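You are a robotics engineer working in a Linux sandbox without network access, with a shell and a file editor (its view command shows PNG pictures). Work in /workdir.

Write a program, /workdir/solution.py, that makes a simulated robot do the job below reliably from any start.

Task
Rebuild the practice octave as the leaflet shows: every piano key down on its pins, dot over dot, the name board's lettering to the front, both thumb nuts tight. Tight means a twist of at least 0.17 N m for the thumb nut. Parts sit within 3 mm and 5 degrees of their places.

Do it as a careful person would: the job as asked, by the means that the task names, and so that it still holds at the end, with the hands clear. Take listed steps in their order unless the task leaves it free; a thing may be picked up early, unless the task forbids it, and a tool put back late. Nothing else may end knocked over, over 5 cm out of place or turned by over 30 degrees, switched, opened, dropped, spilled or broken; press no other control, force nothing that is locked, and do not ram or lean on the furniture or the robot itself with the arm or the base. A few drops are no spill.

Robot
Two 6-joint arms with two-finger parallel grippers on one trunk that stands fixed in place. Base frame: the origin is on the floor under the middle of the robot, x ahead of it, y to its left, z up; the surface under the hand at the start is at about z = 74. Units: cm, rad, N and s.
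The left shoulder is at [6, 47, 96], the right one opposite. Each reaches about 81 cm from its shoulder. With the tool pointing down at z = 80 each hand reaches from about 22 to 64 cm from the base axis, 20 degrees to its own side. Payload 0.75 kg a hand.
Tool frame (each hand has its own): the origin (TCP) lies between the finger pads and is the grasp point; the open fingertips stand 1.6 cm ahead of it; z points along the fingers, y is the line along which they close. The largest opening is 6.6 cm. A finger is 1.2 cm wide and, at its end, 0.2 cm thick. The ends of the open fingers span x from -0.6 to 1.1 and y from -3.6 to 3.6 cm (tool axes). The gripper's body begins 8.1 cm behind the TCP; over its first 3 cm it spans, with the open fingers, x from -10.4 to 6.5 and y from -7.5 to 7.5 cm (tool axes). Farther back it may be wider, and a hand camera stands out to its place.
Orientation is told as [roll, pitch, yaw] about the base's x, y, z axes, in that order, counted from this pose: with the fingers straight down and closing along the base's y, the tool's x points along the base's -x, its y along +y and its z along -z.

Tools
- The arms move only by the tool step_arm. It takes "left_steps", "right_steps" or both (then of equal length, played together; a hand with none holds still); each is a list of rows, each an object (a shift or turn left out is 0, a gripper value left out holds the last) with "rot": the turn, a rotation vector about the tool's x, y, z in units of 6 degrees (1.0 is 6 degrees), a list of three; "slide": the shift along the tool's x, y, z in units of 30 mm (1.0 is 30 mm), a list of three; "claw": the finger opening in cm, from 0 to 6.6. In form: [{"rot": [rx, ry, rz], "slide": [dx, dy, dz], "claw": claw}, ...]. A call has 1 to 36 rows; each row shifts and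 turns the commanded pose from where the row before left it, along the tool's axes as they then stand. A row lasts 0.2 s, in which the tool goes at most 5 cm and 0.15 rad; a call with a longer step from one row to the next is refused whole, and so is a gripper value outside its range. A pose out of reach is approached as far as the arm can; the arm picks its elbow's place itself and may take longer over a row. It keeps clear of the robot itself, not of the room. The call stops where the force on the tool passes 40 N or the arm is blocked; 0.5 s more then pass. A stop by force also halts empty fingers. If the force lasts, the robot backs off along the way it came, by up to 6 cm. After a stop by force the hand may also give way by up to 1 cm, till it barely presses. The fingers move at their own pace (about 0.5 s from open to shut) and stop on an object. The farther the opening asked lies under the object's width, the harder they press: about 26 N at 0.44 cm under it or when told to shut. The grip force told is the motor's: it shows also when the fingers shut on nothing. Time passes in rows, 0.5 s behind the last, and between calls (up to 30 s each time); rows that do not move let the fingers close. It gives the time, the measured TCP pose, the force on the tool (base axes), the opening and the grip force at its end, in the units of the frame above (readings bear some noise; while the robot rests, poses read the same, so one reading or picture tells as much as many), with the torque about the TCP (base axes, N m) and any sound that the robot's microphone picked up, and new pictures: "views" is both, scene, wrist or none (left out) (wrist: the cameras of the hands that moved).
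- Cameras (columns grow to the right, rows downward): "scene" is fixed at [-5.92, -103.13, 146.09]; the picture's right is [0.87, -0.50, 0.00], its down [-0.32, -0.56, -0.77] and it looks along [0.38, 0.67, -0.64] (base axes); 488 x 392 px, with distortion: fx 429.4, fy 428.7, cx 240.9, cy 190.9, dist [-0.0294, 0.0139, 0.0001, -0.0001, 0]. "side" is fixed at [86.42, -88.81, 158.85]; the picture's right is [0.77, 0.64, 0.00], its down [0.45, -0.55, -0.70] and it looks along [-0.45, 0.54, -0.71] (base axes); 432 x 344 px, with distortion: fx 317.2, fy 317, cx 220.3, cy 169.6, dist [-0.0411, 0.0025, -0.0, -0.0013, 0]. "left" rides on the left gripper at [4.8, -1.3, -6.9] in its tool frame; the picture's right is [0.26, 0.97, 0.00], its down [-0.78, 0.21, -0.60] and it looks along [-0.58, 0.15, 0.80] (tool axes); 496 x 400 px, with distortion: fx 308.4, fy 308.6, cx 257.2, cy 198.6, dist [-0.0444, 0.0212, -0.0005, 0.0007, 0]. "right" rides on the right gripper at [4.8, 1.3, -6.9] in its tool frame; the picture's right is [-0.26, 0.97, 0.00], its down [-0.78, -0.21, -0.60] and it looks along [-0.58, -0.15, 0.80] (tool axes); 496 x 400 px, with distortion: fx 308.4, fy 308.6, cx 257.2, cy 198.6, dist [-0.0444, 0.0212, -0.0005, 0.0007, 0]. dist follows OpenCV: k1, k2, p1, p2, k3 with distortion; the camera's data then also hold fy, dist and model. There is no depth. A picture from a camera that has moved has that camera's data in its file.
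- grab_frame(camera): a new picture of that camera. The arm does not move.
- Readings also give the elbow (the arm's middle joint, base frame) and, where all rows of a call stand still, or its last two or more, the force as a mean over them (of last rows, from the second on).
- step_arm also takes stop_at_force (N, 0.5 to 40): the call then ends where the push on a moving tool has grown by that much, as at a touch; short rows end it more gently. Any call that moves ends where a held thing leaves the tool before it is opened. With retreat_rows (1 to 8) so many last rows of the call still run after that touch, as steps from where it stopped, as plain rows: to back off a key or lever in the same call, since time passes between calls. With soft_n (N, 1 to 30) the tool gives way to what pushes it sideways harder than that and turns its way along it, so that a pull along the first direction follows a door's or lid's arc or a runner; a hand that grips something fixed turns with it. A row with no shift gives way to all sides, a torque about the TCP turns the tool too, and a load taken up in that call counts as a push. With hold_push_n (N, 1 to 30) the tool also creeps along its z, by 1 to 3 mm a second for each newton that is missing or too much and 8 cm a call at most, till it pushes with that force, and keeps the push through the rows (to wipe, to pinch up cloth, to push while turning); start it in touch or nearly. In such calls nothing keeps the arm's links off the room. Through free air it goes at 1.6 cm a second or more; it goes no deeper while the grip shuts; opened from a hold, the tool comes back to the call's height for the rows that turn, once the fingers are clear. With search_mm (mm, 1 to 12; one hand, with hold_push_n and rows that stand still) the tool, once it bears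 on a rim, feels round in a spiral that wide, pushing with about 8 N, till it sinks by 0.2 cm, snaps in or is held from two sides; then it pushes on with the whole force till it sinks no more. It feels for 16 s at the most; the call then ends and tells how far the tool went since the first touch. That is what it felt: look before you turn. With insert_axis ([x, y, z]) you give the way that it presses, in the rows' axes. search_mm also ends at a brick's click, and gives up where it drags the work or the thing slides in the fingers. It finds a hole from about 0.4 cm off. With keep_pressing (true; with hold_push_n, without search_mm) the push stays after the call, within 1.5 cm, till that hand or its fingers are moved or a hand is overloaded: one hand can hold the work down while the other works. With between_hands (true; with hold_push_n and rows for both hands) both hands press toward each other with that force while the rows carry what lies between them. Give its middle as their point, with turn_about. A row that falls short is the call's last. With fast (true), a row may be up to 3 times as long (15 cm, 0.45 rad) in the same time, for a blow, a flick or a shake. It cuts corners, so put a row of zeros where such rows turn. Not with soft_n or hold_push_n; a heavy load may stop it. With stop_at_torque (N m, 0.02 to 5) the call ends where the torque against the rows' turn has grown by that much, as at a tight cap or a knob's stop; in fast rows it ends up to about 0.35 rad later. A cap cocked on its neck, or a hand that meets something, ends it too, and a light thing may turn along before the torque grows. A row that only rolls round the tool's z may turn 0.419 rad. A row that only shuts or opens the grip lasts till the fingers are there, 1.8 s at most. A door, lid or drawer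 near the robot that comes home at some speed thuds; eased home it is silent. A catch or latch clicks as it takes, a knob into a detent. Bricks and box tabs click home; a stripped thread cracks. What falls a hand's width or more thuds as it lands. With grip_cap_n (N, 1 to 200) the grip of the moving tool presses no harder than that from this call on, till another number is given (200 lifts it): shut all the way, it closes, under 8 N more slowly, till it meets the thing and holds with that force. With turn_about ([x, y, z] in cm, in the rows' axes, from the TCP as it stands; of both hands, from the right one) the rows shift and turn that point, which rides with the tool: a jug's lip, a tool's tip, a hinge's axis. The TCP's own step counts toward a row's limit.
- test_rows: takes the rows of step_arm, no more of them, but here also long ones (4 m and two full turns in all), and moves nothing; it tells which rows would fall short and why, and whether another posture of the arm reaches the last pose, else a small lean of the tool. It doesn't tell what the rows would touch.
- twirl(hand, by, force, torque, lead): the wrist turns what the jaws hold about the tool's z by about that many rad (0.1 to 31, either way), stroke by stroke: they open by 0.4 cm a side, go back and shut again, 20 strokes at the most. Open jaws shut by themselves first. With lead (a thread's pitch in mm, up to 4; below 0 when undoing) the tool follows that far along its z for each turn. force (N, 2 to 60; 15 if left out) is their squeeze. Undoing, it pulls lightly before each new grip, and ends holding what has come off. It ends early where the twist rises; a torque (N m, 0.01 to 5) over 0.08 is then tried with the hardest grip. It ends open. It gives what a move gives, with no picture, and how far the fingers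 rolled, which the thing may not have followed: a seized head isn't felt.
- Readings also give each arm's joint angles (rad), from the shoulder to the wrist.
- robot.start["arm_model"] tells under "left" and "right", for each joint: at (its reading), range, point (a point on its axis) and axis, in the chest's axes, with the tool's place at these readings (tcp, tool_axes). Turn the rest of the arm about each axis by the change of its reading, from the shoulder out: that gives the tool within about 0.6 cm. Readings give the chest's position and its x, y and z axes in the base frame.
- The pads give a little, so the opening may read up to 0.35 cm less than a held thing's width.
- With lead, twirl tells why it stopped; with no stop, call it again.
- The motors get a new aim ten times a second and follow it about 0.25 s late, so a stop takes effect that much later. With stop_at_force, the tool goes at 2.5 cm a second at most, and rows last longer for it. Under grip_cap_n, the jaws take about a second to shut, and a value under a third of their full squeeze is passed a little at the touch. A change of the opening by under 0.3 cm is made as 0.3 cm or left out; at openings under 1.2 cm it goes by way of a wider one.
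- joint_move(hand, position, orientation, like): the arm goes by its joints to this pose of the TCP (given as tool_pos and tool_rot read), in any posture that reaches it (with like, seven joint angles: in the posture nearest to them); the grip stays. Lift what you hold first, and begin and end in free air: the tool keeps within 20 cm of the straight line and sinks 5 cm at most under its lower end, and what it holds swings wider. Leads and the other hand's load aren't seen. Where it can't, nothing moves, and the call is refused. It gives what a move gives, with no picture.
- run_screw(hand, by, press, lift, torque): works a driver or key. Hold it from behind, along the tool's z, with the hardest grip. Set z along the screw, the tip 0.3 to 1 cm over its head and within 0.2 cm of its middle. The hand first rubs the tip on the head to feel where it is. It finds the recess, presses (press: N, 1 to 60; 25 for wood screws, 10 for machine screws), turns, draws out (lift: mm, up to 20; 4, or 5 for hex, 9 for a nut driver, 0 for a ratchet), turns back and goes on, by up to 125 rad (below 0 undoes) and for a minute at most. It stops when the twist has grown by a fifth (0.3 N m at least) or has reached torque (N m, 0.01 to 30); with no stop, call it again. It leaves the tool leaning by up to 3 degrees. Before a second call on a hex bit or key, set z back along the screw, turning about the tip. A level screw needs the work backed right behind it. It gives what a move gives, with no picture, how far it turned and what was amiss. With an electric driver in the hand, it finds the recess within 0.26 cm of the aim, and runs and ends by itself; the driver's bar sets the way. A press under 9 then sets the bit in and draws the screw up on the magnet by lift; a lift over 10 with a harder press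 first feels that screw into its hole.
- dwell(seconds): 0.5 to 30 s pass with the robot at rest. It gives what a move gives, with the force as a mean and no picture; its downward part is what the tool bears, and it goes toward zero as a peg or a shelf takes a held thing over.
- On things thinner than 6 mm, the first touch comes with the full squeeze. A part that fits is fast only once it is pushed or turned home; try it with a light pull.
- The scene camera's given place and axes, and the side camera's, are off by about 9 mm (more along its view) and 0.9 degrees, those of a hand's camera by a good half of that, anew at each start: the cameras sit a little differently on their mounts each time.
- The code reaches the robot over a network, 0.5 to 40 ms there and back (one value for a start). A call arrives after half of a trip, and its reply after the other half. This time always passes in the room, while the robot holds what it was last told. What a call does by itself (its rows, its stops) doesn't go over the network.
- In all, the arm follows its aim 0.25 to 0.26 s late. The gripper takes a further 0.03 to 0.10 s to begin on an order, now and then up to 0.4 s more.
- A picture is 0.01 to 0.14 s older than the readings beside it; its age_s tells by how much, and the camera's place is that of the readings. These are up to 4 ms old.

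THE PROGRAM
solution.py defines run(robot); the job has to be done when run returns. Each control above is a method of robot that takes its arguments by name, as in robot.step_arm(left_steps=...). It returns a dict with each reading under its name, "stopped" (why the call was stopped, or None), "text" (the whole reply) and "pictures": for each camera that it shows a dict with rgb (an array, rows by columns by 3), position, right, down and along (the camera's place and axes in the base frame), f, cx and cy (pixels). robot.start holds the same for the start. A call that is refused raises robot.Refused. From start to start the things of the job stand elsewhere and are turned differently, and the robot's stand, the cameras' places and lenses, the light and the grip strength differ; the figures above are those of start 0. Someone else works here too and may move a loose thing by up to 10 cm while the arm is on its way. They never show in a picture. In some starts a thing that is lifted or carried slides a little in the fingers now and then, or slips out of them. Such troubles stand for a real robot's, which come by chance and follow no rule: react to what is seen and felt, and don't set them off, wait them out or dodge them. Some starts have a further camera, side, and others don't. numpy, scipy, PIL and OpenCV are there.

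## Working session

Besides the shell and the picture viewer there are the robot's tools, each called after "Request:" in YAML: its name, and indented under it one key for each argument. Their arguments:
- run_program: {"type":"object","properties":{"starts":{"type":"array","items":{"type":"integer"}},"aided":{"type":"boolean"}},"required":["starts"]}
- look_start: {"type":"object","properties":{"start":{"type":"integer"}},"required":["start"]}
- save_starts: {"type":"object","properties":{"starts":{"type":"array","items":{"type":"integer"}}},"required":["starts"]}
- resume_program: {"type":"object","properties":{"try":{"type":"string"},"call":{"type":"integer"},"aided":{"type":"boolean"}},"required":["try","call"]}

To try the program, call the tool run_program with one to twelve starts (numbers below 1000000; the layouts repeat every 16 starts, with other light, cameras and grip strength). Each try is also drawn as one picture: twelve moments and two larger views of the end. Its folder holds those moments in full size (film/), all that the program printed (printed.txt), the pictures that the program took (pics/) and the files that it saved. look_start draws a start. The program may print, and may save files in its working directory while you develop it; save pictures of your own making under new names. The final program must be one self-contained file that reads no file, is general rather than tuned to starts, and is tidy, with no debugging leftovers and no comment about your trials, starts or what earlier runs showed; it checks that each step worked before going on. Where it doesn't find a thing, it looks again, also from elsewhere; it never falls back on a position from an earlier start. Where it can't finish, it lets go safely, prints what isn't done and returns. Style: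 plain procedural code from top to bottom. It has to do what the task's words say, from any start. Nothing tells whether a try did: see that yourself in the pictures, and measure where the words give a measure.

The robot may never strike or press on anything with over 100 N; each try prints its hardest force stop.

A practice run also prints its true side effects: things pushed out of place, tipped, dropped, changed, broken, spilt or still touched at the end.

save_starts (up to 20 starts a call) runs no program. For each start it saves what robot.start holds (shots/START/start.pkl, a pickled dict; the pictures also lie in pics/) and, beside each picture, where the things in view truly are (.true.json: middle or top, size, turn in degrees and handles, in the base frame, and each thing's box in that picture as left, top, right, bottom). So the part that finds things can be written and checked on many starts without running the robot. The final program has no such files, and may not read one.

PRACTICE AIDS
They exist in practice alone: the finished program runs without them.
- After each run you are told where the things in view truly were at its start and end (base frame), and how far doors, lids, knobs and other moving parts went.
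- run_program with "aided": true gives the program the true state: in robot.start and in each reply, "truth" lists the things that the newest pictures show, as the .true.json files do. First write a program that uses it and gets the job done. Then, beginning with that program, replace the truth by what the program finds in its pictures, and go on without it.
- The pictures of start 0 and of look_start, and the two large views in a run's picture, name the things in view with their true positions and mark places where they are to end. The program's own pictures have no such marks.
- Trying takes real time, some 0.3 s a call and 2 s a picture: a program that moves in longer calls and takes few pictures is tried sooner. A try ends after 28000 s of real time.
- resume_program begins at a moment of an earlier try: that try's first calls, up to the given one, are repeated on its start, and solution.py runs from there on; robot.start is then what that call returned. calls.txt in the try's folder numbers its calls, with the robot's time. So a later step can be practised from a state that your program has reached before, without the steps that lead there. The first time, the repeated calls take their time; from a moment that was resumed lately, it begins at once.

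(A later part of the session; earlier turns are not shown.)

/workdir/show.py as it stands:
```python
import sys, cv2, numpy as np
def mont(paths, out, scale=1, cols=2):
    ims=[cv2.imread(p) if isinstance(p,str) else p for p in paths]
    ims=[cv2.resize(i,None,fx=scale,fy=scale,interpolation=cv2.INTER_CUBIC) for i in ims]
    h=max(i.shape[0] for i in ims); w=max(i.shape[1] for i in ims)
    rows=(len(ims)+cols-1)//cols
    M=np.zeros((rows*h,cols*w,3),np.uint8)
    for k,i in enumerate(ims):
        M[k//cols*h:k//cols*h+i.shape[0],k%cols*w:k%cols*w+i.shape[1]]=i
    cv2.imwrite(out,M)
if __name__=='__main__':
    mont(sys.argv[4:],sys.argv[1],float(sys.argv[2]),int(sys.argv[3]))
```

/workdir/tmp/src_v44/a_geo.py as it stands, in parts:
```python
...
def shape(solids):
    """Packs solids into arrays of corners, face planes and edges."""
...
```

Request:
run_program:
  starts: [191,192,193,194,195,196,197,198,199,201,205]

```text
start 191: the program ran to its end; ended at 1876 s after 860 calls; force stops 0; side effects: none; picture: runs/044_start191/film.png
truly, at the start (base frame, cm): red dot piano key middle [33.8, -37.2, 74.9], turned -90.0 degrees; orange dot piano key middle [34.0, 15.8, 74.9], turned -89.0 degrees; yellow dot piano key middle [32.9, -46.1, 74.9], turned -94.0 degrees; green dot piano key middle [29.8, 2.5, 74.9], turned -94.0 degrees; teal dot piano key middle [33.0, 27.5, 74.9], turned -90.0 degrees; blue dot piano key middle [31.6, -58.4, 74.9], turned -90.0 degrees; purple dot piano key middle [31.7, 10.2, 74.9], turned -90.0 degrees; pink dot piano key middle [32.5, -41.3, 74.9], turned -89.0 degrees; black piano key middle [35.5, 22.2, 75.5], turned 89.0 degrees; black piano key middle [34.4, 6.8, 75.5], turned -90.0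 degrees; black piano key middle [42.1, -30.6, 75.5], turned -92.0 degrees; black piano key middle [29.7, -52.5, 75.5], turned -88.0 degrees; black piano key middle [31.0, 36.0, 75.5], turned -62.0 degrees; cheek block middle [58.2, -24.7, 76.2], turned -5.0 degrees; cheek block middle [63.4, -37.4, 76.2], turned 177.0 degrees; front strip middle [56.6, 11.1, 75.1], turned -82.0 degrees
truly, at the end (base frame, cm): red dot piano key middle [37.2, -7.9, 77.8], turned -90.0 degrees; orange dot piano key middle [37.2, -10.2, 77.8], turned -90.0 degrees; yellow dot piano key middle [37.3, -12.6, 77.8], turned -90.0 degrees; green dot piano key middle [37.4, -14.9, 77.8], turned -90.0 degrees; teal dot piano key middle [37.4, -17.3, 77.8], turned -90.0 degrees; blue dot piano key middle [37.3, -19.6, 77.8], turned -90.0 degrees; purple dot piano key middle [37.3, -22.0, 77.8], turned -90.0 degrees; pink dot piano key middle [37.2, -24.3, 77.8], turned -90.0 degrees; black piano key middle [39.6, -11.6, 78.4], turned -90.0 degrees; black piano key middle [39.6, -15.7, 78.4], turned -90.0 degrees; black piano key middle [39.6, -18.4, 78.4], turned -90.0 degrees; black piano key middle [39.7, -21.1, 78.4], turned -90.0 degrees; black piano key middle [39.5, -8.8, 78.4], turned -89.0 degrees; cheek block middle [30.2, -5.4, 77.9], turned -89.0 degrees; cheek block middle [30.2, -26.9, 77.9], turned -90.0 degrees; front strip middle [23.5, -16.1, 76.8], turned -90.0 degrees
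Setback: the name board slipped out of the hand.
The octave is rebuilt and both thumb nuts are tight.

start 192: the program ran to its end; ended at 1752 s after 823 calls; force stops 0; side effects: none; picture: runs/044_start192/film.png
truly, at the start (base frame, cm): red dot piano key middle [34.3, -47.0, 74.9], turned -85.0 degrees; orange dot piano key middle [37.2, 6.7, 74.9], turned -91.0 degrees; yellow dot piano key middle [32.8, -57.8, 74.9], turned -92.0 degrees; green dot piano key middle [33.0, -7.0, 74.9], turned -89.0 degrees; teal dot piano key middle [33.5, 16.4, 74.9], turned -92.0 degrees; blue dot piano key middle [33.9, -71.8, 74.9], turned -61.0 degrees; purple dot piano key middle [29.0, 0.6, 74.9], turned -91.0 degrees; pink dot piano key middle [34.5, -52.0, 74.9], turned -90.0 degrees; black piano key middle [36.6, 11.0, 75.5], turned -90.0 degrees; black piano key middle [34.4, -3.2, 75.5], turned -90.0 degrees; black piano key middle [34.1, -39.8, 75.5], turned -89.0 degrees; black piano key middle [36.0, -62.2, 75.5], turned -90.0 degrees; black piano key middle [34.1, 22.9, 75.5], turned -80.0 degrees; cheek block middle [54.9, -34.6, 76.2], turned 14.0 degrees; cheek block middle [62.0, -51.5, 76.2], turned 170.0 degrees; front strip middle [58.0, -2.3, 75.1], turned -88.0 degrees
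truly, at the end (base frame, cm): red dot piano key middle [36.5, -16.8, 77.8], turned -89.0 degrees; orange dot piano key middle [36.6, -19.2, 77.8], turned -90.0 degrees; yellow dot piano key middle [36.6, -21.4, 77.8], turned -90.0 degrees; green dot piano key middle [36.7, -23.8, 77.8], turned -90.0 degrees; teal dot piano key middle [36.7, -26.2, 77.8], turned -90.0 degrees; blue dot piano key middle [36.6, -28.5, 77.8], turned -89.0 degrees; purple dot piano key middle [36.7, -30.8, 77.8], turned -90.0 degrees; pink dot piano key middle [36.7, -33.2, 77.8], turned -90.0 degrees; black piano key middle [38.8, -20.5, 78.4], turned -89.0 degrees; black piano key middle [38.9, -24.7, 78.4], turned -90.0 degrees; black piano key middle [39.0, -27.3, 78.4], turned -90.0 degrees; black piano key middle [39.0, -30.0, 78.4], turned -90.0 degrees; black piano key middle [38.9, -17.7, 78.4], turned -90.0 degrees; cheek block middle [29.5, -14.3, 77.9], turned -90.0 degrees; cheek block middle [29.7, -35.8, 77.9], turned -90.0 degrees; front strip middle [22.8, -25.2, 76.8], turned -90.0 degrees
Setback: the pink key is not where it was.
The octave is rebuilt and both thumb nuts are tight.

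start 193: the program ran to its end; ended at 2268 s after 1020 calls; force stops 0; side effects: none; picture: runs/044_start193/film.png
truly, at the start (base frame, cm): red dot piano key middle [34.9, -36.5, 74.9], turned -86.0 degrees; orange dot piano key middle [37.0, 16.3, 74.9], turned -90.0 degrees; yellow dot piano key middle [38.2, -47.7, 74.9], turned -82.0 degrees; green dot piano key middle [40.9, -0.1, 74.9], turned -91.0 degrees; teal dot piano key middle [35.6, 28.2, 74.9], turned -90.0 degrees; blue dot piano key middle [42.1, -61.2, 74.9], turned -91.0 degrees; purple dot piano key middle [36.6, 11.8, 74.9], turned -87.0 degrees; pink dot piano key middle [38.1, -41.7, 74.9], turned -92.0 degrees; black piano key middle [37.5, 23.3, 75.5], turned -83.0 degrees; black piano key middle [38.6, 6.0, 75.5], turned -89.0 degrees; black piano key middle [41.9, -31.7, 75.5], turned -89.0 degrees; black piano key middle [44.7, -54.6, 75.5], turned 89.0 degrees; black piano key middle [36.4, 33.2, 75.5], turned -84.0 degrees; cheek block middle [67.6, 6.4, 76.2], turned 163.0 degrees; cheek block middle [58.3, -28.8, 76.2], turned 161.0 degrees; front strip middle [56.0, 17.0, 75.1], turned -91.0 degrees
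truly, at the end (base frame, cm): red dot piano key middle [37.7, -7.9, 77.8], turned -90.0 degrees; orange dot piano key middle [37.7, -10.2, 77.8], turned -90.0 degrees; yellow dot piano key middle [37.7, -12.6, 77.8], turned -90.0 degrees; green dot piano key middle [37.8, -15.0, 77.8], turned -90.0 degrees; teal dot piano key middle [37.8, -17.3, 77.8], turned -90.0 degrees; blue dot piano key middle [37.7, -19.6, 77.8], turned -90.0 degrees; purple dot piano key middle [37.7, -21.9, 77.8], turned -90.0 degrees; pink dot piano key middle [37.7, -24.4, 77.8], turned -90.0 degrees; black piano key middle [40.0, -11.7, 78.4], turned -91.0 degrees; black piano key middle [40.1, -15.8, 78.4], turned -90.0 degrees; black piano key middle [40.0, -18.5, 78.4], turned -90.0 degrees; black piano key middle [40.0, -21.1, 78.4], turned -90.0 degrees; black piano key middle [40.0, -8.8, 78.4], turned -90.0 degrees; cheek block middle [30.7, -5.3, 77.9], turned -90.0 degrees; cheek block middle [30.6, -26.8, 77.9], turned -90.0 degrees; front strip middle [23.9, -16.0, 76.8], turned -90.0 degrees
Setback: the purple key slipped out of the hand.
Setback: the front strip slipped out of the hand.
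Setback: the name board is not where it was.
The octave is rebuilt and both thumb nuts are tight.

start 194: the program ran to its end; ended at 1848 s after 843 calls; force stops 0; side effects: none; picture: runs/044_start194/film.png
truly, at the start (base frame, cm): red dot piano key middle [34.1, -37.5, 74.9], turned -93.0 degrees; orange dot piano key middle [36.7, 17.9, 74.9], turned -93.0 degrees; yellow dot piano key middle [43.2, -46.2, 74.9], turned -89.0 degrees; green dot piano key middle [38.0, 1.5, 74.9], turned -84.0 degrees; teal dot piano key middle [39.2, 26.7, 74.9], turned -87.0 degrees; blue dot piano key middle [38.0, -57.5, 74.9], turned -90.0 degrees; purple dot piano key middle [37.4, 11.8, 74.9], turned -91.0 degrees; pink dot piano key middle [35.9, -42.0, 74.9], turned -91.0 degrees; black piano key middle [37.3, 21.9, 75.5], turned -90.0 degrees; black piano key middle [39.4, 6.8, 75.5], turned -90.0 degrees; black piano key middle [36.5, -33.3, 75.5], turned -90.0 degrees; black piano key middle [32.3, -50.9, 75.5], turned -90.0 degrees; black piano key middle [32.9, 34.9, 75.5], turned -94.0 degrees; cheek block middle [61.7, -20.7, 76.2], turned -158.0 degrees; cheek block middle [60.3, -4.4, 76.2], turned 35.0 degrees; front strip middle [68.1, 25.9, 75.1], turned 69.0 degrees
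truly, at the end (base frame, cm): red dot piano key middle [37.8, -8.0, 77.8], turned -91.0 degrees; orange dot piano key middle [37.7, -10.4, 77.8], turned -91.0 degrees; yellow dot piano key middle [37.7, -12.7, 77.8], turned -91.0 degrees; green dot piano key middle [37.8, -15.1, 77.8], turned -91.0 degrees; teal dot piano key middle [37.8, -17.4, 77.8], turned -91.0 degrees; blue dot piano key middle [37.6, -19.8, 77.8], turned -91.0 degrees; purple dot piano key middle [37.6, -22.1, 77.8], turned -91.0 degrees; pink dot piano key middle [37.6, -24.5, 77.8], turned -91.0 degrees; black piano key middle [40.0, -11.8, 78.4], turned -91.0 degrees; black piano key middle [40.0, -16.0, 78.4], turned -91.0 degrees; black piano key middle [39.9, -18.7, 78.4], turned -91.0 degrees; black piano key middle [39.8, -21.3, 78.4], turned -91.0 degrees; black piano key middle [40.1, -9.0, 78.4], turned -91.0 degrees; cheek block middle [30.5, -26.9, 77.9], turned -91.0 degrees; cheek block middle [30.9, -5.4, 77.9], turned -91.0 degrees; front strip middle [23.9, -16.0, 76.8], turned 89.0 degrees
Setback: the yellow key is not where it was.
The octave is rebuilt and both thumb nuts are tight.

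start 195: the program ran to its end; ended at 1940 s after 869 calls; force stops 0; side effects: none; picture: runs/044_start195/film.png
truly, at the start (base frame, cm): red dot piano key middle [37.3, -35.9, 74.9], turned -86.0 degrees; orange dot piano key middle [41.6, 16.7, 74.9], turned -90.0 degrees; yellow dot piano key middle [40.7, -46.2, 74.9], turned -85.0 degrees; green dot piano key middle [41.1, 1.2, 74.9], turned -91.0 degrees; teal dot piano key middle [43.6, 27.3, 74.9], turned -96.0 degrees; blue dot piano key middle [46.2, -57.6, 74.9], turned -92.0 degrees; purple dot piano key middle [35.4, 11.7, 74.9], turned -94.0 degrees; pink dot piano key middle [35.1, -40.7, 74.9], turned -90.0 degrees; black piano key middle [39.3, 22.3, 75.5], turned -88.0 degrees; black piano key middle [45.2, 5.9, 75.5], turned -94.0 degrees; black piano key middle [39.0, -30.6, 75.5], turned -95.0 degrees; black piano key middle [38.0, -51.8, 75.5], turned -95.0 degrees; black piano key middle [44.1, 36.0, 75.5], turned -79.0 degrees; cheek block middle [61.6, -8.2, 76.2], turned 85.0 degrees; cheek block middle [61.5, -24.7, 76.2], turned 78.0 degrees; front strip middle [68.3, 20.4, 75.1], turned -64.0 degrees
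truly, at the end (base frame, cm): red dot piano key middle [38.2, -8.4, 77.8], turned -91.0 degrees; orange dot piano key middle [38.3, -10.8, 77.8], turned -91.0 degrees; yellow dot piano key middle [38.2, -13.1, 77.8], turned -91.0 degrees; green dot piano key middle [38.3, -15.5, 77.8], turned -91.0 degrees; teal dot piano key middle [38.3, -17.8, 77.8], turned -91.0 degrees; blue dot piano key middle [38.1, -20.2, 77.8], turned -91.0 degrees; purple dot piano key middle [38.1, -22.5, 77.8], turned -91.0 degrees; pink dot piano key middle [38.1, -24.9, 77.8], turned -90.0 degrees; black piano key middle [40.5, -12.2, 78.4], turned -91.0 degrees; black piano key middle [40.6, -16.3, 78.4], turned -91.0 degrees; black piano key middle [40.5, -19.0, 78.4], turned -91.0 degrees; black piano key middle [40.5, -21.7, 78.4], turned -91.0 degrees; black piano key middle [40.7, -9.4, 78.4], turned -91.0 degrees; cheek block middle [31.3, -5.8, 77.9], turned -91.0 degrees; cheek block middle [31.0, -27.3, 77.9], turned -91.0 degrees; front strip middle [24.4, -16.5, 76.8], turned 89.0 degrees
Setback: the blue key is not where it was.
The octave is rebuilt and both thumb nuts are tight.

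start 196: the program ran to its end; ended at 2012 s after 921 calls; force stops 0; side effects: none; picture: runs/044_start196/film.png
truly, at the start (base frame, cm): red dot piano key middle [36.6, -25.3, 74.9], turned -90.0 degrees; orange dot piano key middle [39.3, 27.3, 74.9], turned -89.0 degrees; yellow dot piano key middle [40.0, -36.8, 74.9], turned -93.0 degrees; green dot piano key middle [34.8, 12.0, 74.9], turned -94.0 degrees; teal dot piano key middle [38.3, 38.0, 74.9], turned -91.0 degrees; blue dot piano key middle [37.6, -49.1, 74.9], turned -80.0 degrees; purple dot piano key middle [33.8, 21.0, 74.9], turned -87.0 degrees; pink dot piano key middle [34.8, -30.8, 74.9], turned -92.0 degrees; black piano key middle [38.5, 33.2, 75.5], turned -97.0 degrees; black piano key middle [39.4, 16.8, 75.5], turned -90.0 degrees; black piano key middle [33.4, -20.9, 75.5], turned -88.0 degrees; black piano key middle [31.4, -42.6, 75.5], turned -92.0 degrees; black piano key middle [38.8, 45.7, 75.5], turned 98.0 degrees; cheek block middle [63.6, 0.6, 76.2], turned 47.0 degrees; cheek block middle [61.8, -14.8, 76.2], turned -4.0 degrees; front strip middle [58.3, 22.7, 75.1], turned -93.0 degrees
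truly, at the end (base frame, cm): red dot piano key middle [37.6, 4.5, 77.8], turned -90.0 degrees; orange dot piano key middle [37.6, 2.1, 77.8], turned -90.0 degrees; yellow dot piano key middle [37.7, -0.3, 77.8], turned -90.0 degrees; green dot piano key middle [37.8, -2.6, 77.8], turned -90.0 degrees; teal dot piano key middle [37.8, -4.9, 77.8], turned -90.0 degrees; blue dot piano key middle [37.7, -7.3, 77.8], turned -90.0 degrees; purple dot piano key middle [37.8, -9.6, 77.8], turned -90.0 degrees; pink dot piano key middle [37.8, -12.0, 77.8], turned -89.0 degrees; black piano key middle [40.0, 0.7, 78.4], turned -89.0 degrees; black piano key middle [40.1, -3.4, 78.4], turned -90.0 degrees; black piano key middle [40.1, -6.1, 78.4], turned -90.0 degrees; black piano key middle [40.1, -8.8, 78.4], turned -90.0 degrees; black piano key middle [40.0, 3.5, 78.4], turned -90.0 degrees; cheek block middle [30.6, 6.9, 77.9], turned -90.0 degrees; cheek block middle [30.9, -14.6, 77.9], turned -89.0 degrees; front strip middle [24.0, -4.0, 76.8], turned -89.0 degrees
Setback: the thumb nut has slid in the hand.
Setback: the thumb nut slipped out of the hand.
The octave is rebuilt and both thumb nuts are tight.

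start 197: the program ran to its end; ended at 2244 s after 1042 calls; force stops 0; side effects: none; picture: runs/044_start197/film.png
truly, at the start (base frame, cm): red dot piano key middle [38.8, -35.6, 74.9], turned -88.0 degrees; orange dot piano key middle [39.6, 15.7, 74.9], turned -90.0 degrees; yellow dot piano key middle [37.4, -46.0, 74.9], turned -88.0 degrees; green dot piano key middle [39.4, 2.4, 74.9], turned -86.0 degrees; teal dot piano key middle [35.9, 27.5, 74.9], turned -96.0 degrees; blue dot piano key middle [34.8, -55.8, 74.9], turned -89.0 degrees; purple dot piano key middle [38.0, 11.8, 74.9], turned -90.0 degrees; pink dot piano key middle [37.5, -40.7, 74.9], turned -90.0 degrees; black piano key middle [38.4, 21.4, 75.5], turned -84.0 degrees; black piano key middle [41.0, 6.7, 75.5], turned -89.0 degrees; black piano key middle [47.8, -30.2, 75.5], turned -87.0 degrees; black piano key middle [39.4, -51.4, 75.5], turned -87.0 degrees; black piano key middle [46.6, 35.0, 75.5], turned -83.0 degrees; cheek block middle [62.6, -6.4, 76.2], turned -150.0 degrees; cheek block middle [63.6, -21.1, 76.2], turned 48.0 degrees; front strip middle [55.6, 17.3, 75.1], turned -86.0 degrees
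truly, at the end (base frame, cm): red dot piano key middle [37.4, -9.0, 77.8], turned -91.0 degrees; orange dot piano key middle [37.5, -11.4, 77.8], turned -91.0 degrees; yellow dot piano key middle [37.5, -13.7, 77.8], turned -91.0 degrees; green dot piano key middle [37.5, -16.1, 77.8], turned -91.0 degrees; teal dot piano key middle [37.4, -18.5, 77.8], turned -91.0 degrees; blue dot piano key middle [37.3, -20.8, 77.8], turned -91.0 degrees; purple dot piano key middle [37.3, -23.1, 77.8], turned -91.0 degrees; pink dot piano key middle [37.2, -25.5, 77.8], turned -91.0 degrees; black piano key middle [39.7, -12.9, 78.4], turned -92.0 degrees; black piano key middle [39.6, -17.0, 78.4], turned -91.0 degrees; black piano key middle [39.6, -19.6, 78.4], turned -91.0 degrees; black piano key middle [39.6, -22.3, 78.4], turned -91.0 degrees; black piano key middle [39.8, -10.0, 78.4], turned -91.0 degrees; cheek block middle [30.5, -6.3, 77.9], turned -91.0 degrees; cheek block middle [30.1, -27.9, 77.9], turned -91.0 degrees; front strip middle [23.6, -16.9, 76.8], turned -91.0 degrees
Setback: the red key is not where it was.
Setback: the green key slipped out of the hand.
Setback: the purple key slipped out of the hand.
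Setback: the thumb nut slipped out of the hand.
The octave is rebuilt and both thumb nuts are tight.

start 198: the program ran to its end; ended at 1929 s after 886 calls; force stops 0; side effects: none; picture: runs/044_start198/film.png
truly, at the start (base frame, cm): red dot piano key middle [34.6, -36.8, 74.9], turned -96.0 degrees; orange dot piano key middle [37.4, 18.1, 74.9], turned -89.0 degrees; yellow dot piano key middle [37.3, -48.2, 74.9], turned -91.0 degrees; green dot piano key middle [36.5, 0.9, 74.9], turned -91.0 degrees; teal dot piano key middle [38.0, 27.5, 74.9], turned -90.0 degrees; blue dot piano key middle [39.6, -57.3, 74.9], turned -94.0 degrees; purple dot piano key middle [41.1, 11.0, 74.9], turned -88.0 degrees; pink dot piano key middle [35.8, -42.3, 74.9], turned -91.0 degrees; black piano key middle [38.7, 23.1, 75.5], turned -91.0 degrees; black piano key middle [39.2, 5.7, 75.5], turned -83.0 degrees; black piano key middle [44.6, -29.9, 75.5], turned -89.0 degrees; black piano key middle [39.5, -52.0, 75.5], turned -91.0 degrees; black piano key middle [50.8, 32.6, 75.5], turned -96.0 degrees; cheek block middle [62.0, -9.3, 76.2], turned 22.0 degrees; cheek block middle [67.5, -51.8, 76.2], turned -80.0 degrees; front strip middle [32.8, 39.3, 75.1], turned 179.0 degrees
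truly, at the end (base frame, cm): red dot piano key middle [37.7, -8.0, 77.8], turned -91.0 degrees; orange dot piano key middle [37.7, -10.3, 77.8], turned -91.0 degrees; yellow dot piano key middle [37.7, -12.7, 77.8], turned -91.0 degrees; green dot piano key middle [37.7, -15.1, 77.8], turned -91.0 degrees; teal dot piano key middle [37.7, -17.4, 77.8], turned -91.0 degrees; blue dot piano key middle [37.5, -19.7, 77.8], turned -91.0 degrees; purple dot piano key middle [37.5, -22.1, 77.8], turned -91.0 degrees; pink dot piano key middle [37.5, -24.5, 77.8], turned -91.0 degrees; black piano key middle [40.0, -11.8, 78.4], turned -91.0 degrees; black piano key middle [39.9, -15.9, 78.4], turned -91.0 degrees; black piano key middle [39.9, -18.6, 78.4], turned -91.0 degrees; black piano key middle [39.9, -21.3, 78.4], turned -91.0 degrees; black piano key middle [40.1, -9.0, 78.4], turned -91.0 degrees; cheek block middle [30.7, -5.4, 77.9], turned -91.0 degrees; cheek block middle [30.4, -26.9, 77.9], turned -91.0 degrees; front strip middle [23.8, -16.0, 76.8], turned -91.0 degrees
Setback: the thumb nut slipped out of the hand.
The octave is rebuilt and both thumb nuts are tight.

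start 199: the program ran to its end; ended at 1820 s after 826 calls; force stops 0; side effects: none; picture: runs/044_start199/film.png
truly, at the start (base frame, cm): red dot piano key middle [38.0, -36.5, 74.9], turned -90.0 degrees; orange dot piano key middle [35.1, 17.9, 74.9], turned -92.0 degrees; yellow dot piano key middle [39.3, -47.9, 74.9], turned -87.0 degrees; green dot piano key middle [34.2, 2.8, 74.9], turned -91.0 degrees; teal dot piano key middle [37.9, 26.4, 74.9], turned -90.0 degrees; blue dot piano key middle [37.8, -61.7, 74.9], turned -102.0 degrees; purple dot piano key middle [34.7, 11.7, 74.9], turned -95.0 degrees; pink dot piano key middle [38.3, -41.1, 74.9], turned -88.0 degrees; black piano key middle [39.4, 22.2, 75.5], turned -90.0 degrees; black piano key middle [39.4, 6.8, 75.5], turned -90.0 degrees; black piano key middle [37.3, -30.9, 75.5], turned -89.0 degrees; black piano key middle [41.7, -53.6, 75.5], turned -91.0 degrees; black piano key middle [31.7, 36.2, 75.5], turned -86.0 degrees; cheek block middle [61.1, -3.9, 76.2], turned 135.0 degrees; cheek block middle [67.6, -30.5, 76.2], turned 0.0 degrees; front strip middle [55.0, 17.1, 75.1], turned -92.0 degrees
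truly, at the end (base frame, cm): red dot piano key middle [37.3, -7.8, 77.8], turned -90.0 degrees; orange dot piano key middle [37.2, -10.1, 77.8], turned -90.0 degrees; yellow dot piano key middle [37.3, -12.5, 77.8], turned -90.0 degrees; green dot piano key middle [37.3, -14.9, 77.8], turned -91.0 degrees; teal dot piano key middle [37.3, -17.2, 77.8], turned -90.0 degrees; blue dot piano key middle [37.2, -19.5, 77.8], turned -90.0 degrees; purple dot piano key middle [37.2, -21.9, 77.8], turned -90.0 degrees; pink dot piano key middle [37.1, -24.2, 77.8], turned -90.0 degrees; black piano key middle [39.6, -11.6, 78.4], turned -91.0 degrees; black piano key middle [39.6, -15.7, 78.4], turned -90.0 degrees; black piano key middle [39.6, -18.4, 78.4], turned -90.0 degrees; black piano key middle [39.5, -21.1, 78.4], turned -91.0 degrees; black piano key middle [39.6, -8.8, 78.4], turned -91.0 degrees; cheek block middle [30.2, -5.3, 77.9], turned -90.0 degrees; cheek block middle [30.2, -26.7, 77.9], turned -91.0 degrees; front strip middle [23.4, -16.0, 76.8], turned -90.0 degrees
The octave is rebuilt and both thumb nuts are tight.

start 201: the program ran to its end; ended at 1841 s after 861 calls; force stops 0; side effects: none; picture: runs/044_start201/film.png
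truly, at the start (base frame, cm): red dot piano key middle [34.1, -35.3, 74.9], turned -90.0 degrees; orange dot piano key middle [35.2, 16.5, 74.9], turned -90.0 degrees; yellow dot piano key middle [38.0, -47.0, 74.9], turned -90.0 degrees; green dot piano key middle [41.9, 0.2, 74.9], turned -88.0 degrees; teal dot piano key middle [39.5, 27.8, 74.9], turned -94.0 degrees; blue dot piano key middle [35.1, -56.1, 74.9], turned -88.0 degrees; purple dot piano key middle [36.2, 10.4, 74.9], turned -90.0 degrees; pink dot piano key middle [39.7, -42.4, 74.9], turned -89.0 degrees; black piano key middle [39.4, 21.9, 75.5], turned -82.0 degrees; black piano key middle [36.5, 6.5, 75.5], turned -91.0 degrees; black piano key middle [37.9, -31.3, 75.5], turned -86.0 degrees; black piano key middle [41.8, -51.8, 75.5], turned -91.0 degrees; black piano key middle [35.4, 32.7, 75.5], turned -86.0 degrees; cheek block middle [64.0, -4.7, 76.2], turned 157.0 degrees; cheek block middle [61.7, -25.0, 76.2], turned -66.0 degrees; front strip middle [56.5, 19.2, 75.1], turned -90.0 degrees
truly, at the end (base frame, cm): red dot piano key middle [38.1, -8.7, 77.8], turned -91.0 degrees; orange dot piano key middle [38.1, -11.0, 77.8], turned -91.0 degrees; yellow dot piano key middle [38.1, -13.3, 77.8], turned -91.0 degrees; green dot piano key middle [38.1, -15.7, 77.8], turned -91.0 degrees; teal dot piano key middle [38.1, -18.0, 77.8], turned -90.0 degrees; blue dot piano key middle [38.0, -20.4, 77.8], turned -90.0 degrees; purple dot piano key middle [38.0, -22.7, 77.8], turned -91.0 degrees; pink dot piano key middle [37.9, -25.1, 77.8], turned -91.0 degrees; black piano key middle [40.5, -12.4, 78.4], turned -91.0 degrees; black piano key middle [40.4, -16.5, 78.4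], turned -90.0 degrees; black piano key middle [40.3, -19.3, 78.4], turned -91.0 degrees; black piano key middle [40.4, -21.9, 78.4], turned -90.0 degrees; black piano key middle [40.5, -9.6, 78.4], turned -90.0 degrees; cheek block middle [31.1, -6.0, 77.9], turned -91.0 degrees; cheek block middle [30.9, -27.5, 77.9], turned -90.0 degrees; front strip middle [24.3, -16.7, 76.8], turned -90.0 degrees
Setback: the orange key is not where it was.
The octave is rebuilt and both thumb nuts are tight.

start 205: the program ran to its end; ended at 1838 s after 914 calls; force stops 0; side effects: none; picture: runs/044_start205/film.png
truly, at the start (base frame, cm): red dot piano key middle [39.8, -26.6, 74.9], turned -92.0 degrees; orange dot piano key middle [40.3, 27.4, 74.9], turned -89.0 degrees; yellow dot piano key middle [42.7, -37.4, 74.9], turned -89.0 degrees; green dot piano key middle [40.4, 11.3, 74.9], turned -89.0 degrees; teal dot piano key middle [39.8, 37.4, 74.9], turned -86.0 degrees; blue dot piano key middle [48.1, -50.0, 74.9], turned -92.0 degrees; purple dot piano key middle [43.8, 21.6, 74.9], turned -87.0 degrees; pink dot piano key middle [41.3, -32.1, 74.9], turned -95.0 degrees; black piano key middle [45.1, 31.6, 75.5], turned -91.0 degrees; black piano key middle [46.6, 16.9, 75.5], turned -90.0 degrees; black piano key middle [51.3, -20.7, 75.5], turned -94.0 degrees; black piano key middle [41.9, -43.4, 75.5], turned 82.0 degrees; black piano key middle [44.5, 44.1, 75.5], turned -103.0 degrees; cheek block middle [71.0, 15.1, 76.2], turned -166.0 degrees; cheek block middle [68.3, -6.9, 76.2], turned -65.0 degrees; front strip middle [60.7, 22.4, 75.1], turned -89.0 degrees
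truly, at the end (base frame, cm): red dot piano key middle [41.9, 4.7, 77.8], turned -90.0 degrees; orange dot piano key middle [41.9, 2.4, 77.8], turned -90.0 degrees; yellow dot piano key middle [42.0, 0.0, 77.8], turned -90.0 degrees; green dot piano key middle [42.1, -2.3, 77.8], turned -90.0 degrees; teal dot piano key middle [42.1, -4.7, 77.8], turned -90.0 degrees; blue dot piano key middle [42.0, -7.0, 77.8], turned -90.0 degrees; purple dot piano key middle [42.0, -9.3, 77.8], turned -90.0 degrees; pink dot piano key middle [42.1, -11.7, 77.8], turned -90.0 degrees; black piano key middle [44.2, 1.0, 78.4], turned -90.0 degrees; black piano key middle [44.4, -3.2, 78.4], turned -90.0 degrees; black piano key middle [44.3, -5.8, 78.4], turned -90.0 degrees; black piano key middle [44.3, -8.5, 78.4], turned -90.0 degrees; black piano key middle [44.3, 3.8, 78.4], turned -90.0 degrees; cheek block middle [34.9, 7.2, 77.9], turned -90.0 degrees; cheek block middle [35.0, -14.3, 77.9], turned -89.0 degrees; front strip middle [28.2, -3.6, 76.8], turned -90.0 degrees
The octave is rebuilt and both thumb nuts are tight.
```

```bash
cd /workdir && cmp solution.py runs/044_start191/solution.py && ls runs/044_start191 runs/044_start191/film && tail -12 runs/044_start191/calls.txt && cat endviews.py && python endviews.py 44 "[191,192,193,194,195,196,197,198,199,201,205]" "(-2,)" 0.85; ls runs/044_start191/pics | tail -3; cat runs/044_start191/pics/$(ls runs/044_start191/pics | grep json | tail -1) | head -c 900
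```

```text
runs/044_start191:
calls.txt
film
film.png
pics
printed.txt
solution.py

runs/044_start191/film:
00_0s.png
01_52s.png
02_119s.png
03_210s.png
04_294s.png
05_457s.png
06_629s.png
07_913s.png
08_1068s.png
09_1320s.png
10_1546s.png
11_1876s.png
849 1847.1 s step_arm
850 1847.8 s step_arm
851 1850.7 s step_arm
852 1851.4 s step_arm
853 1854.0 s step_arm
854 1854.8 s step_arm
855 1857.8 s step_arm
856 1862.6 s step_arm
857 1863.4 s step_arm
858 1865.4 s step_arm
859 1866.1 s step_arm
860 1876.1 s step_arm
# last review views of runs: python endviews.py RUN "[starts]" [which]
import sys, glob, cv2, numpy as np
from show import mont
run=int(sys.argv[1]); ims=[]; which=eval(sys.argv[3]) if len(sys.argv)>3 else (-4,-1)
for s in eval(sys.argv[2]):
    fs=sorted((f for f in glob.glob(f'runs/{run:03d}_start{s}/pics/*.png') if 'left' in f or 'right' in f),key=lambda f:int(f.split('/')[-1].split('_')[0]))
    for k in which:
        im=cv2.rotate(cv2.imread(fs[k]),cv2.ROTATE_180); cv2.putText(im,str(s),(5,35),0,1.2,(0,255,255),2); ims.append(im)
mont(ims,'/workdir/tmp/a.png',float(sys.argv[4]) if len(sys.argv)>4 else .8,4)
919_left.png
921_left.json
921_left.png
{"position": [25.86, -2.75, 93.43], "right": [0.4518, 0.8874, -0.0916], "down": [0.5439, -0.1926, 0.8167], "along": [0.7072, -0.4189, -0.5697], "f": 308.4, "cx": 257.2, "cy": 198.6, "fy": 308.6, "dist": [-0.0444, 0.0212, -0.0005, 0.0007, 0], "model": "radial", "age_s": 0.09}
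```

View /workdir/tmp/a.png

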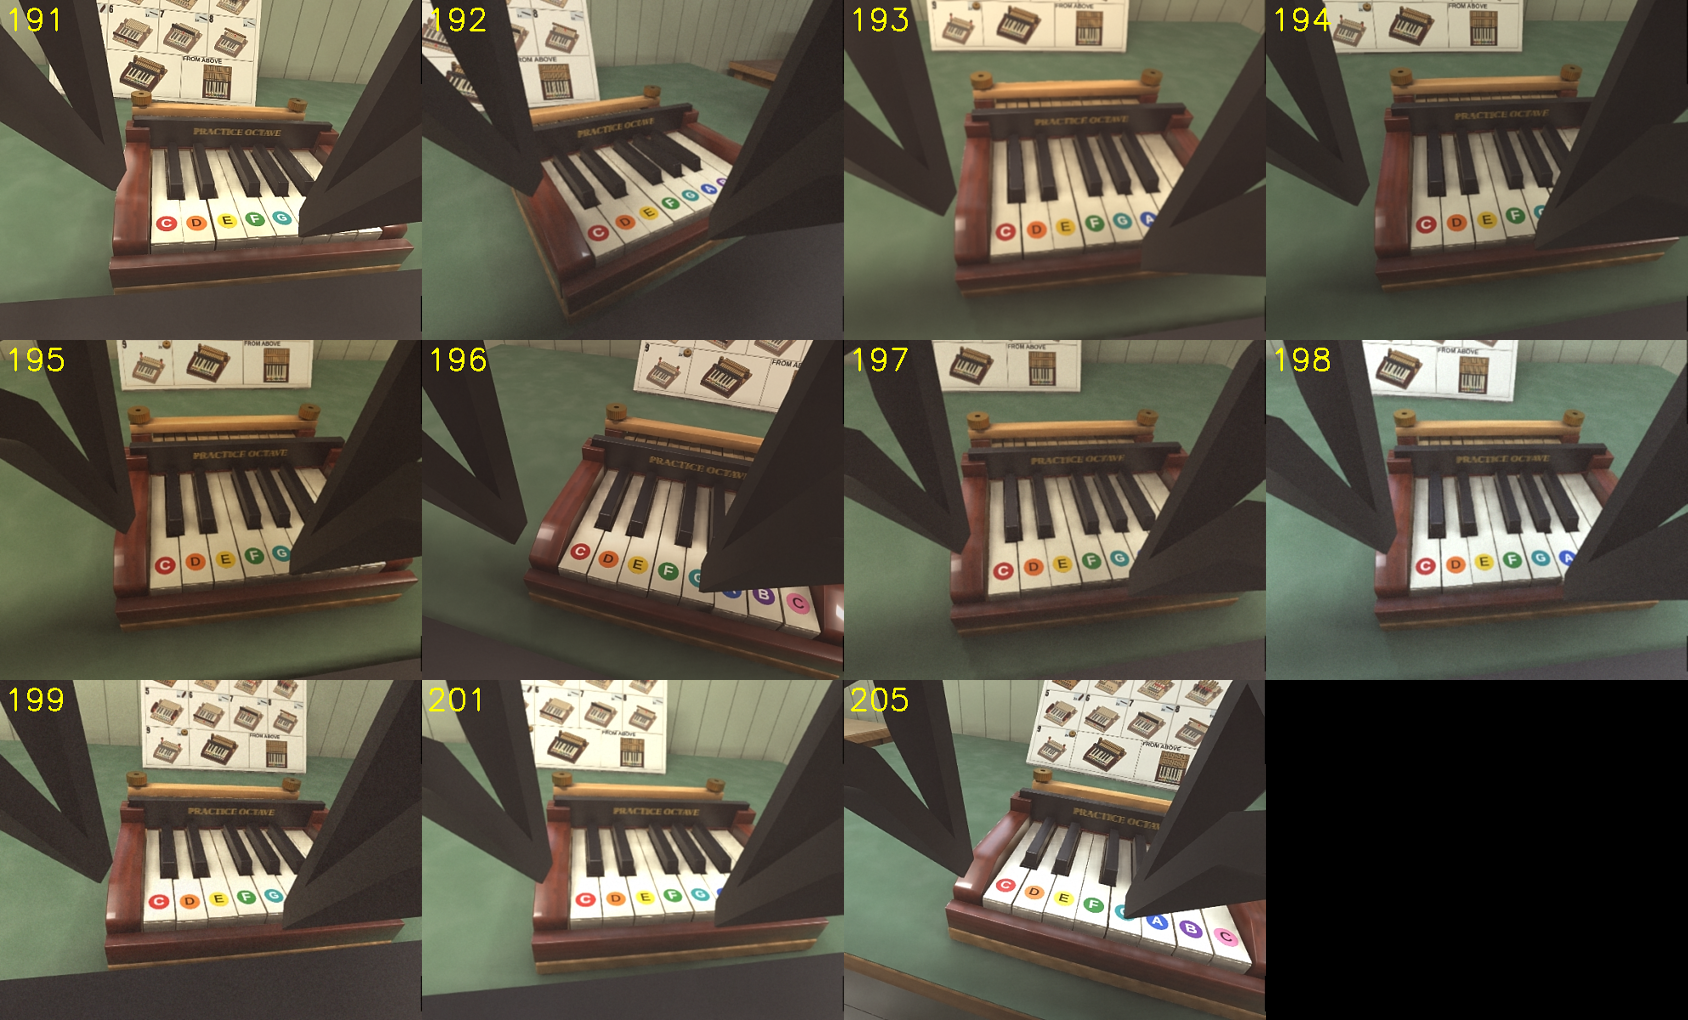

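```bash
cd /workdir && python endviews.py 44 "[192,196,205,197,198,193]" "(-3,-1)" 0.8 && cp tmp/a.png tmp/b.png && python - <<'EOF'
import glob,cv2
from show import mont
ims=[]
for s in (191,192,193,194,195,196,197,198,199,201,205):
    im=cv2.imread(sorted(glob.glob(f'runs/044_start{s}/film/*.png'))[-1]); cv2.putText(im,str(s),(5,35),0,1.2,(0,255,255),2); ims.append(im)
mont(ims,'/workdir/tmp/c.png',400/ims[0].shape[1],4)
EOF
```

```text
(no output)
```

View /workdir/tmp/b.png

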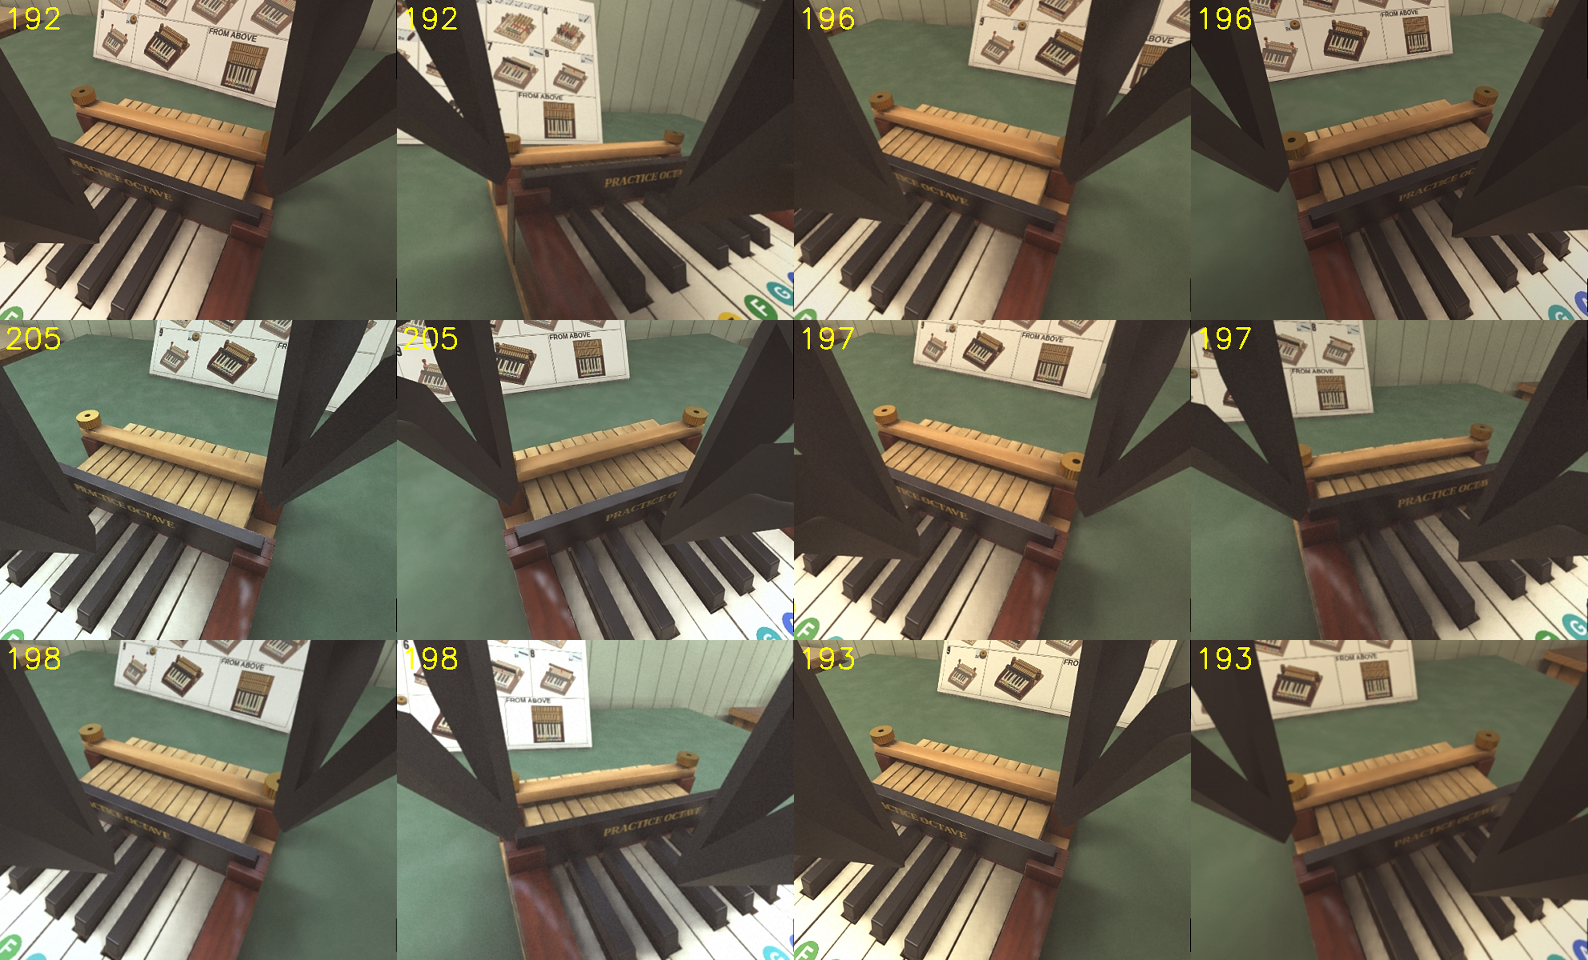

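View /workdir/tmp/c.png

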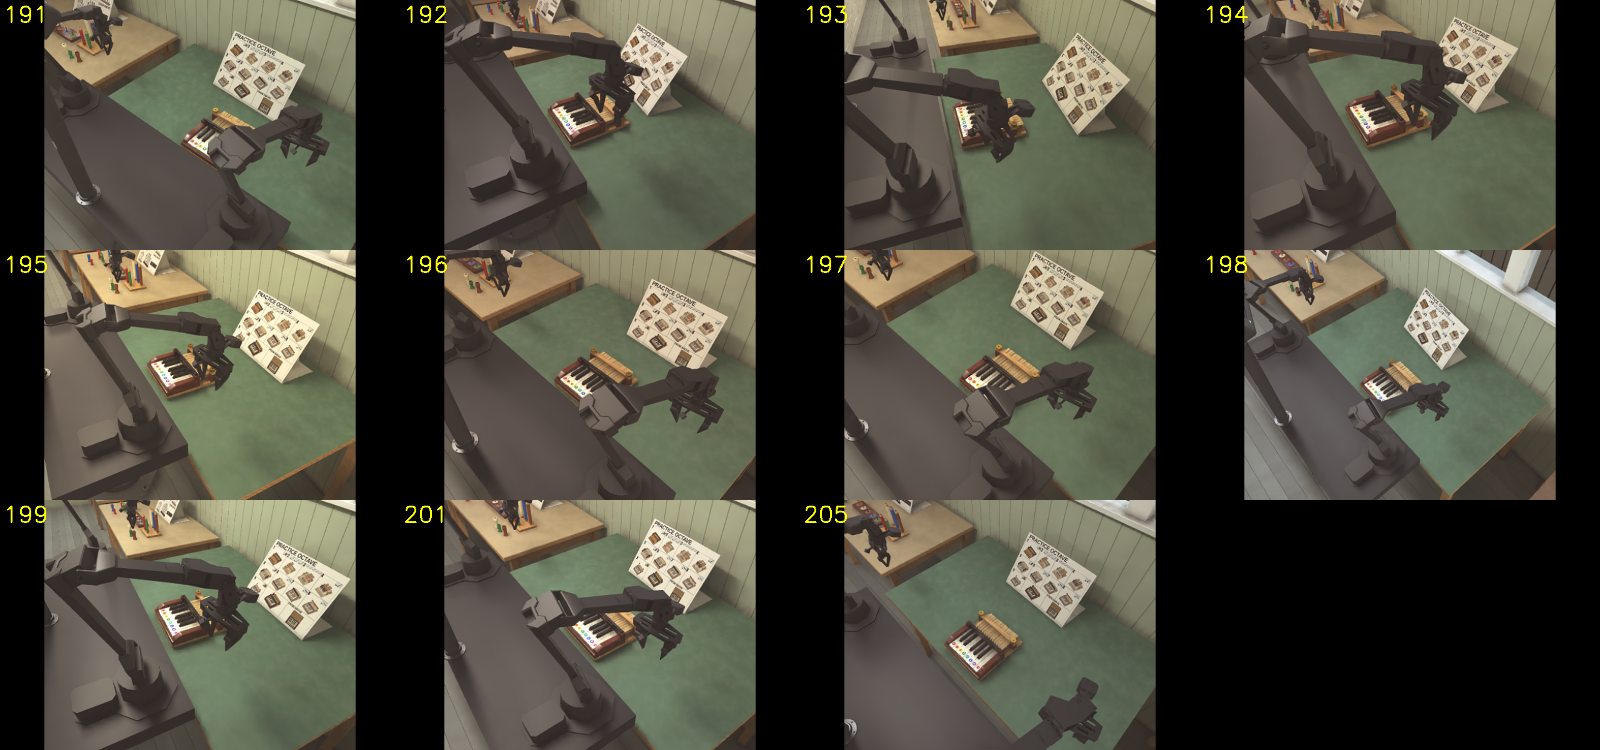

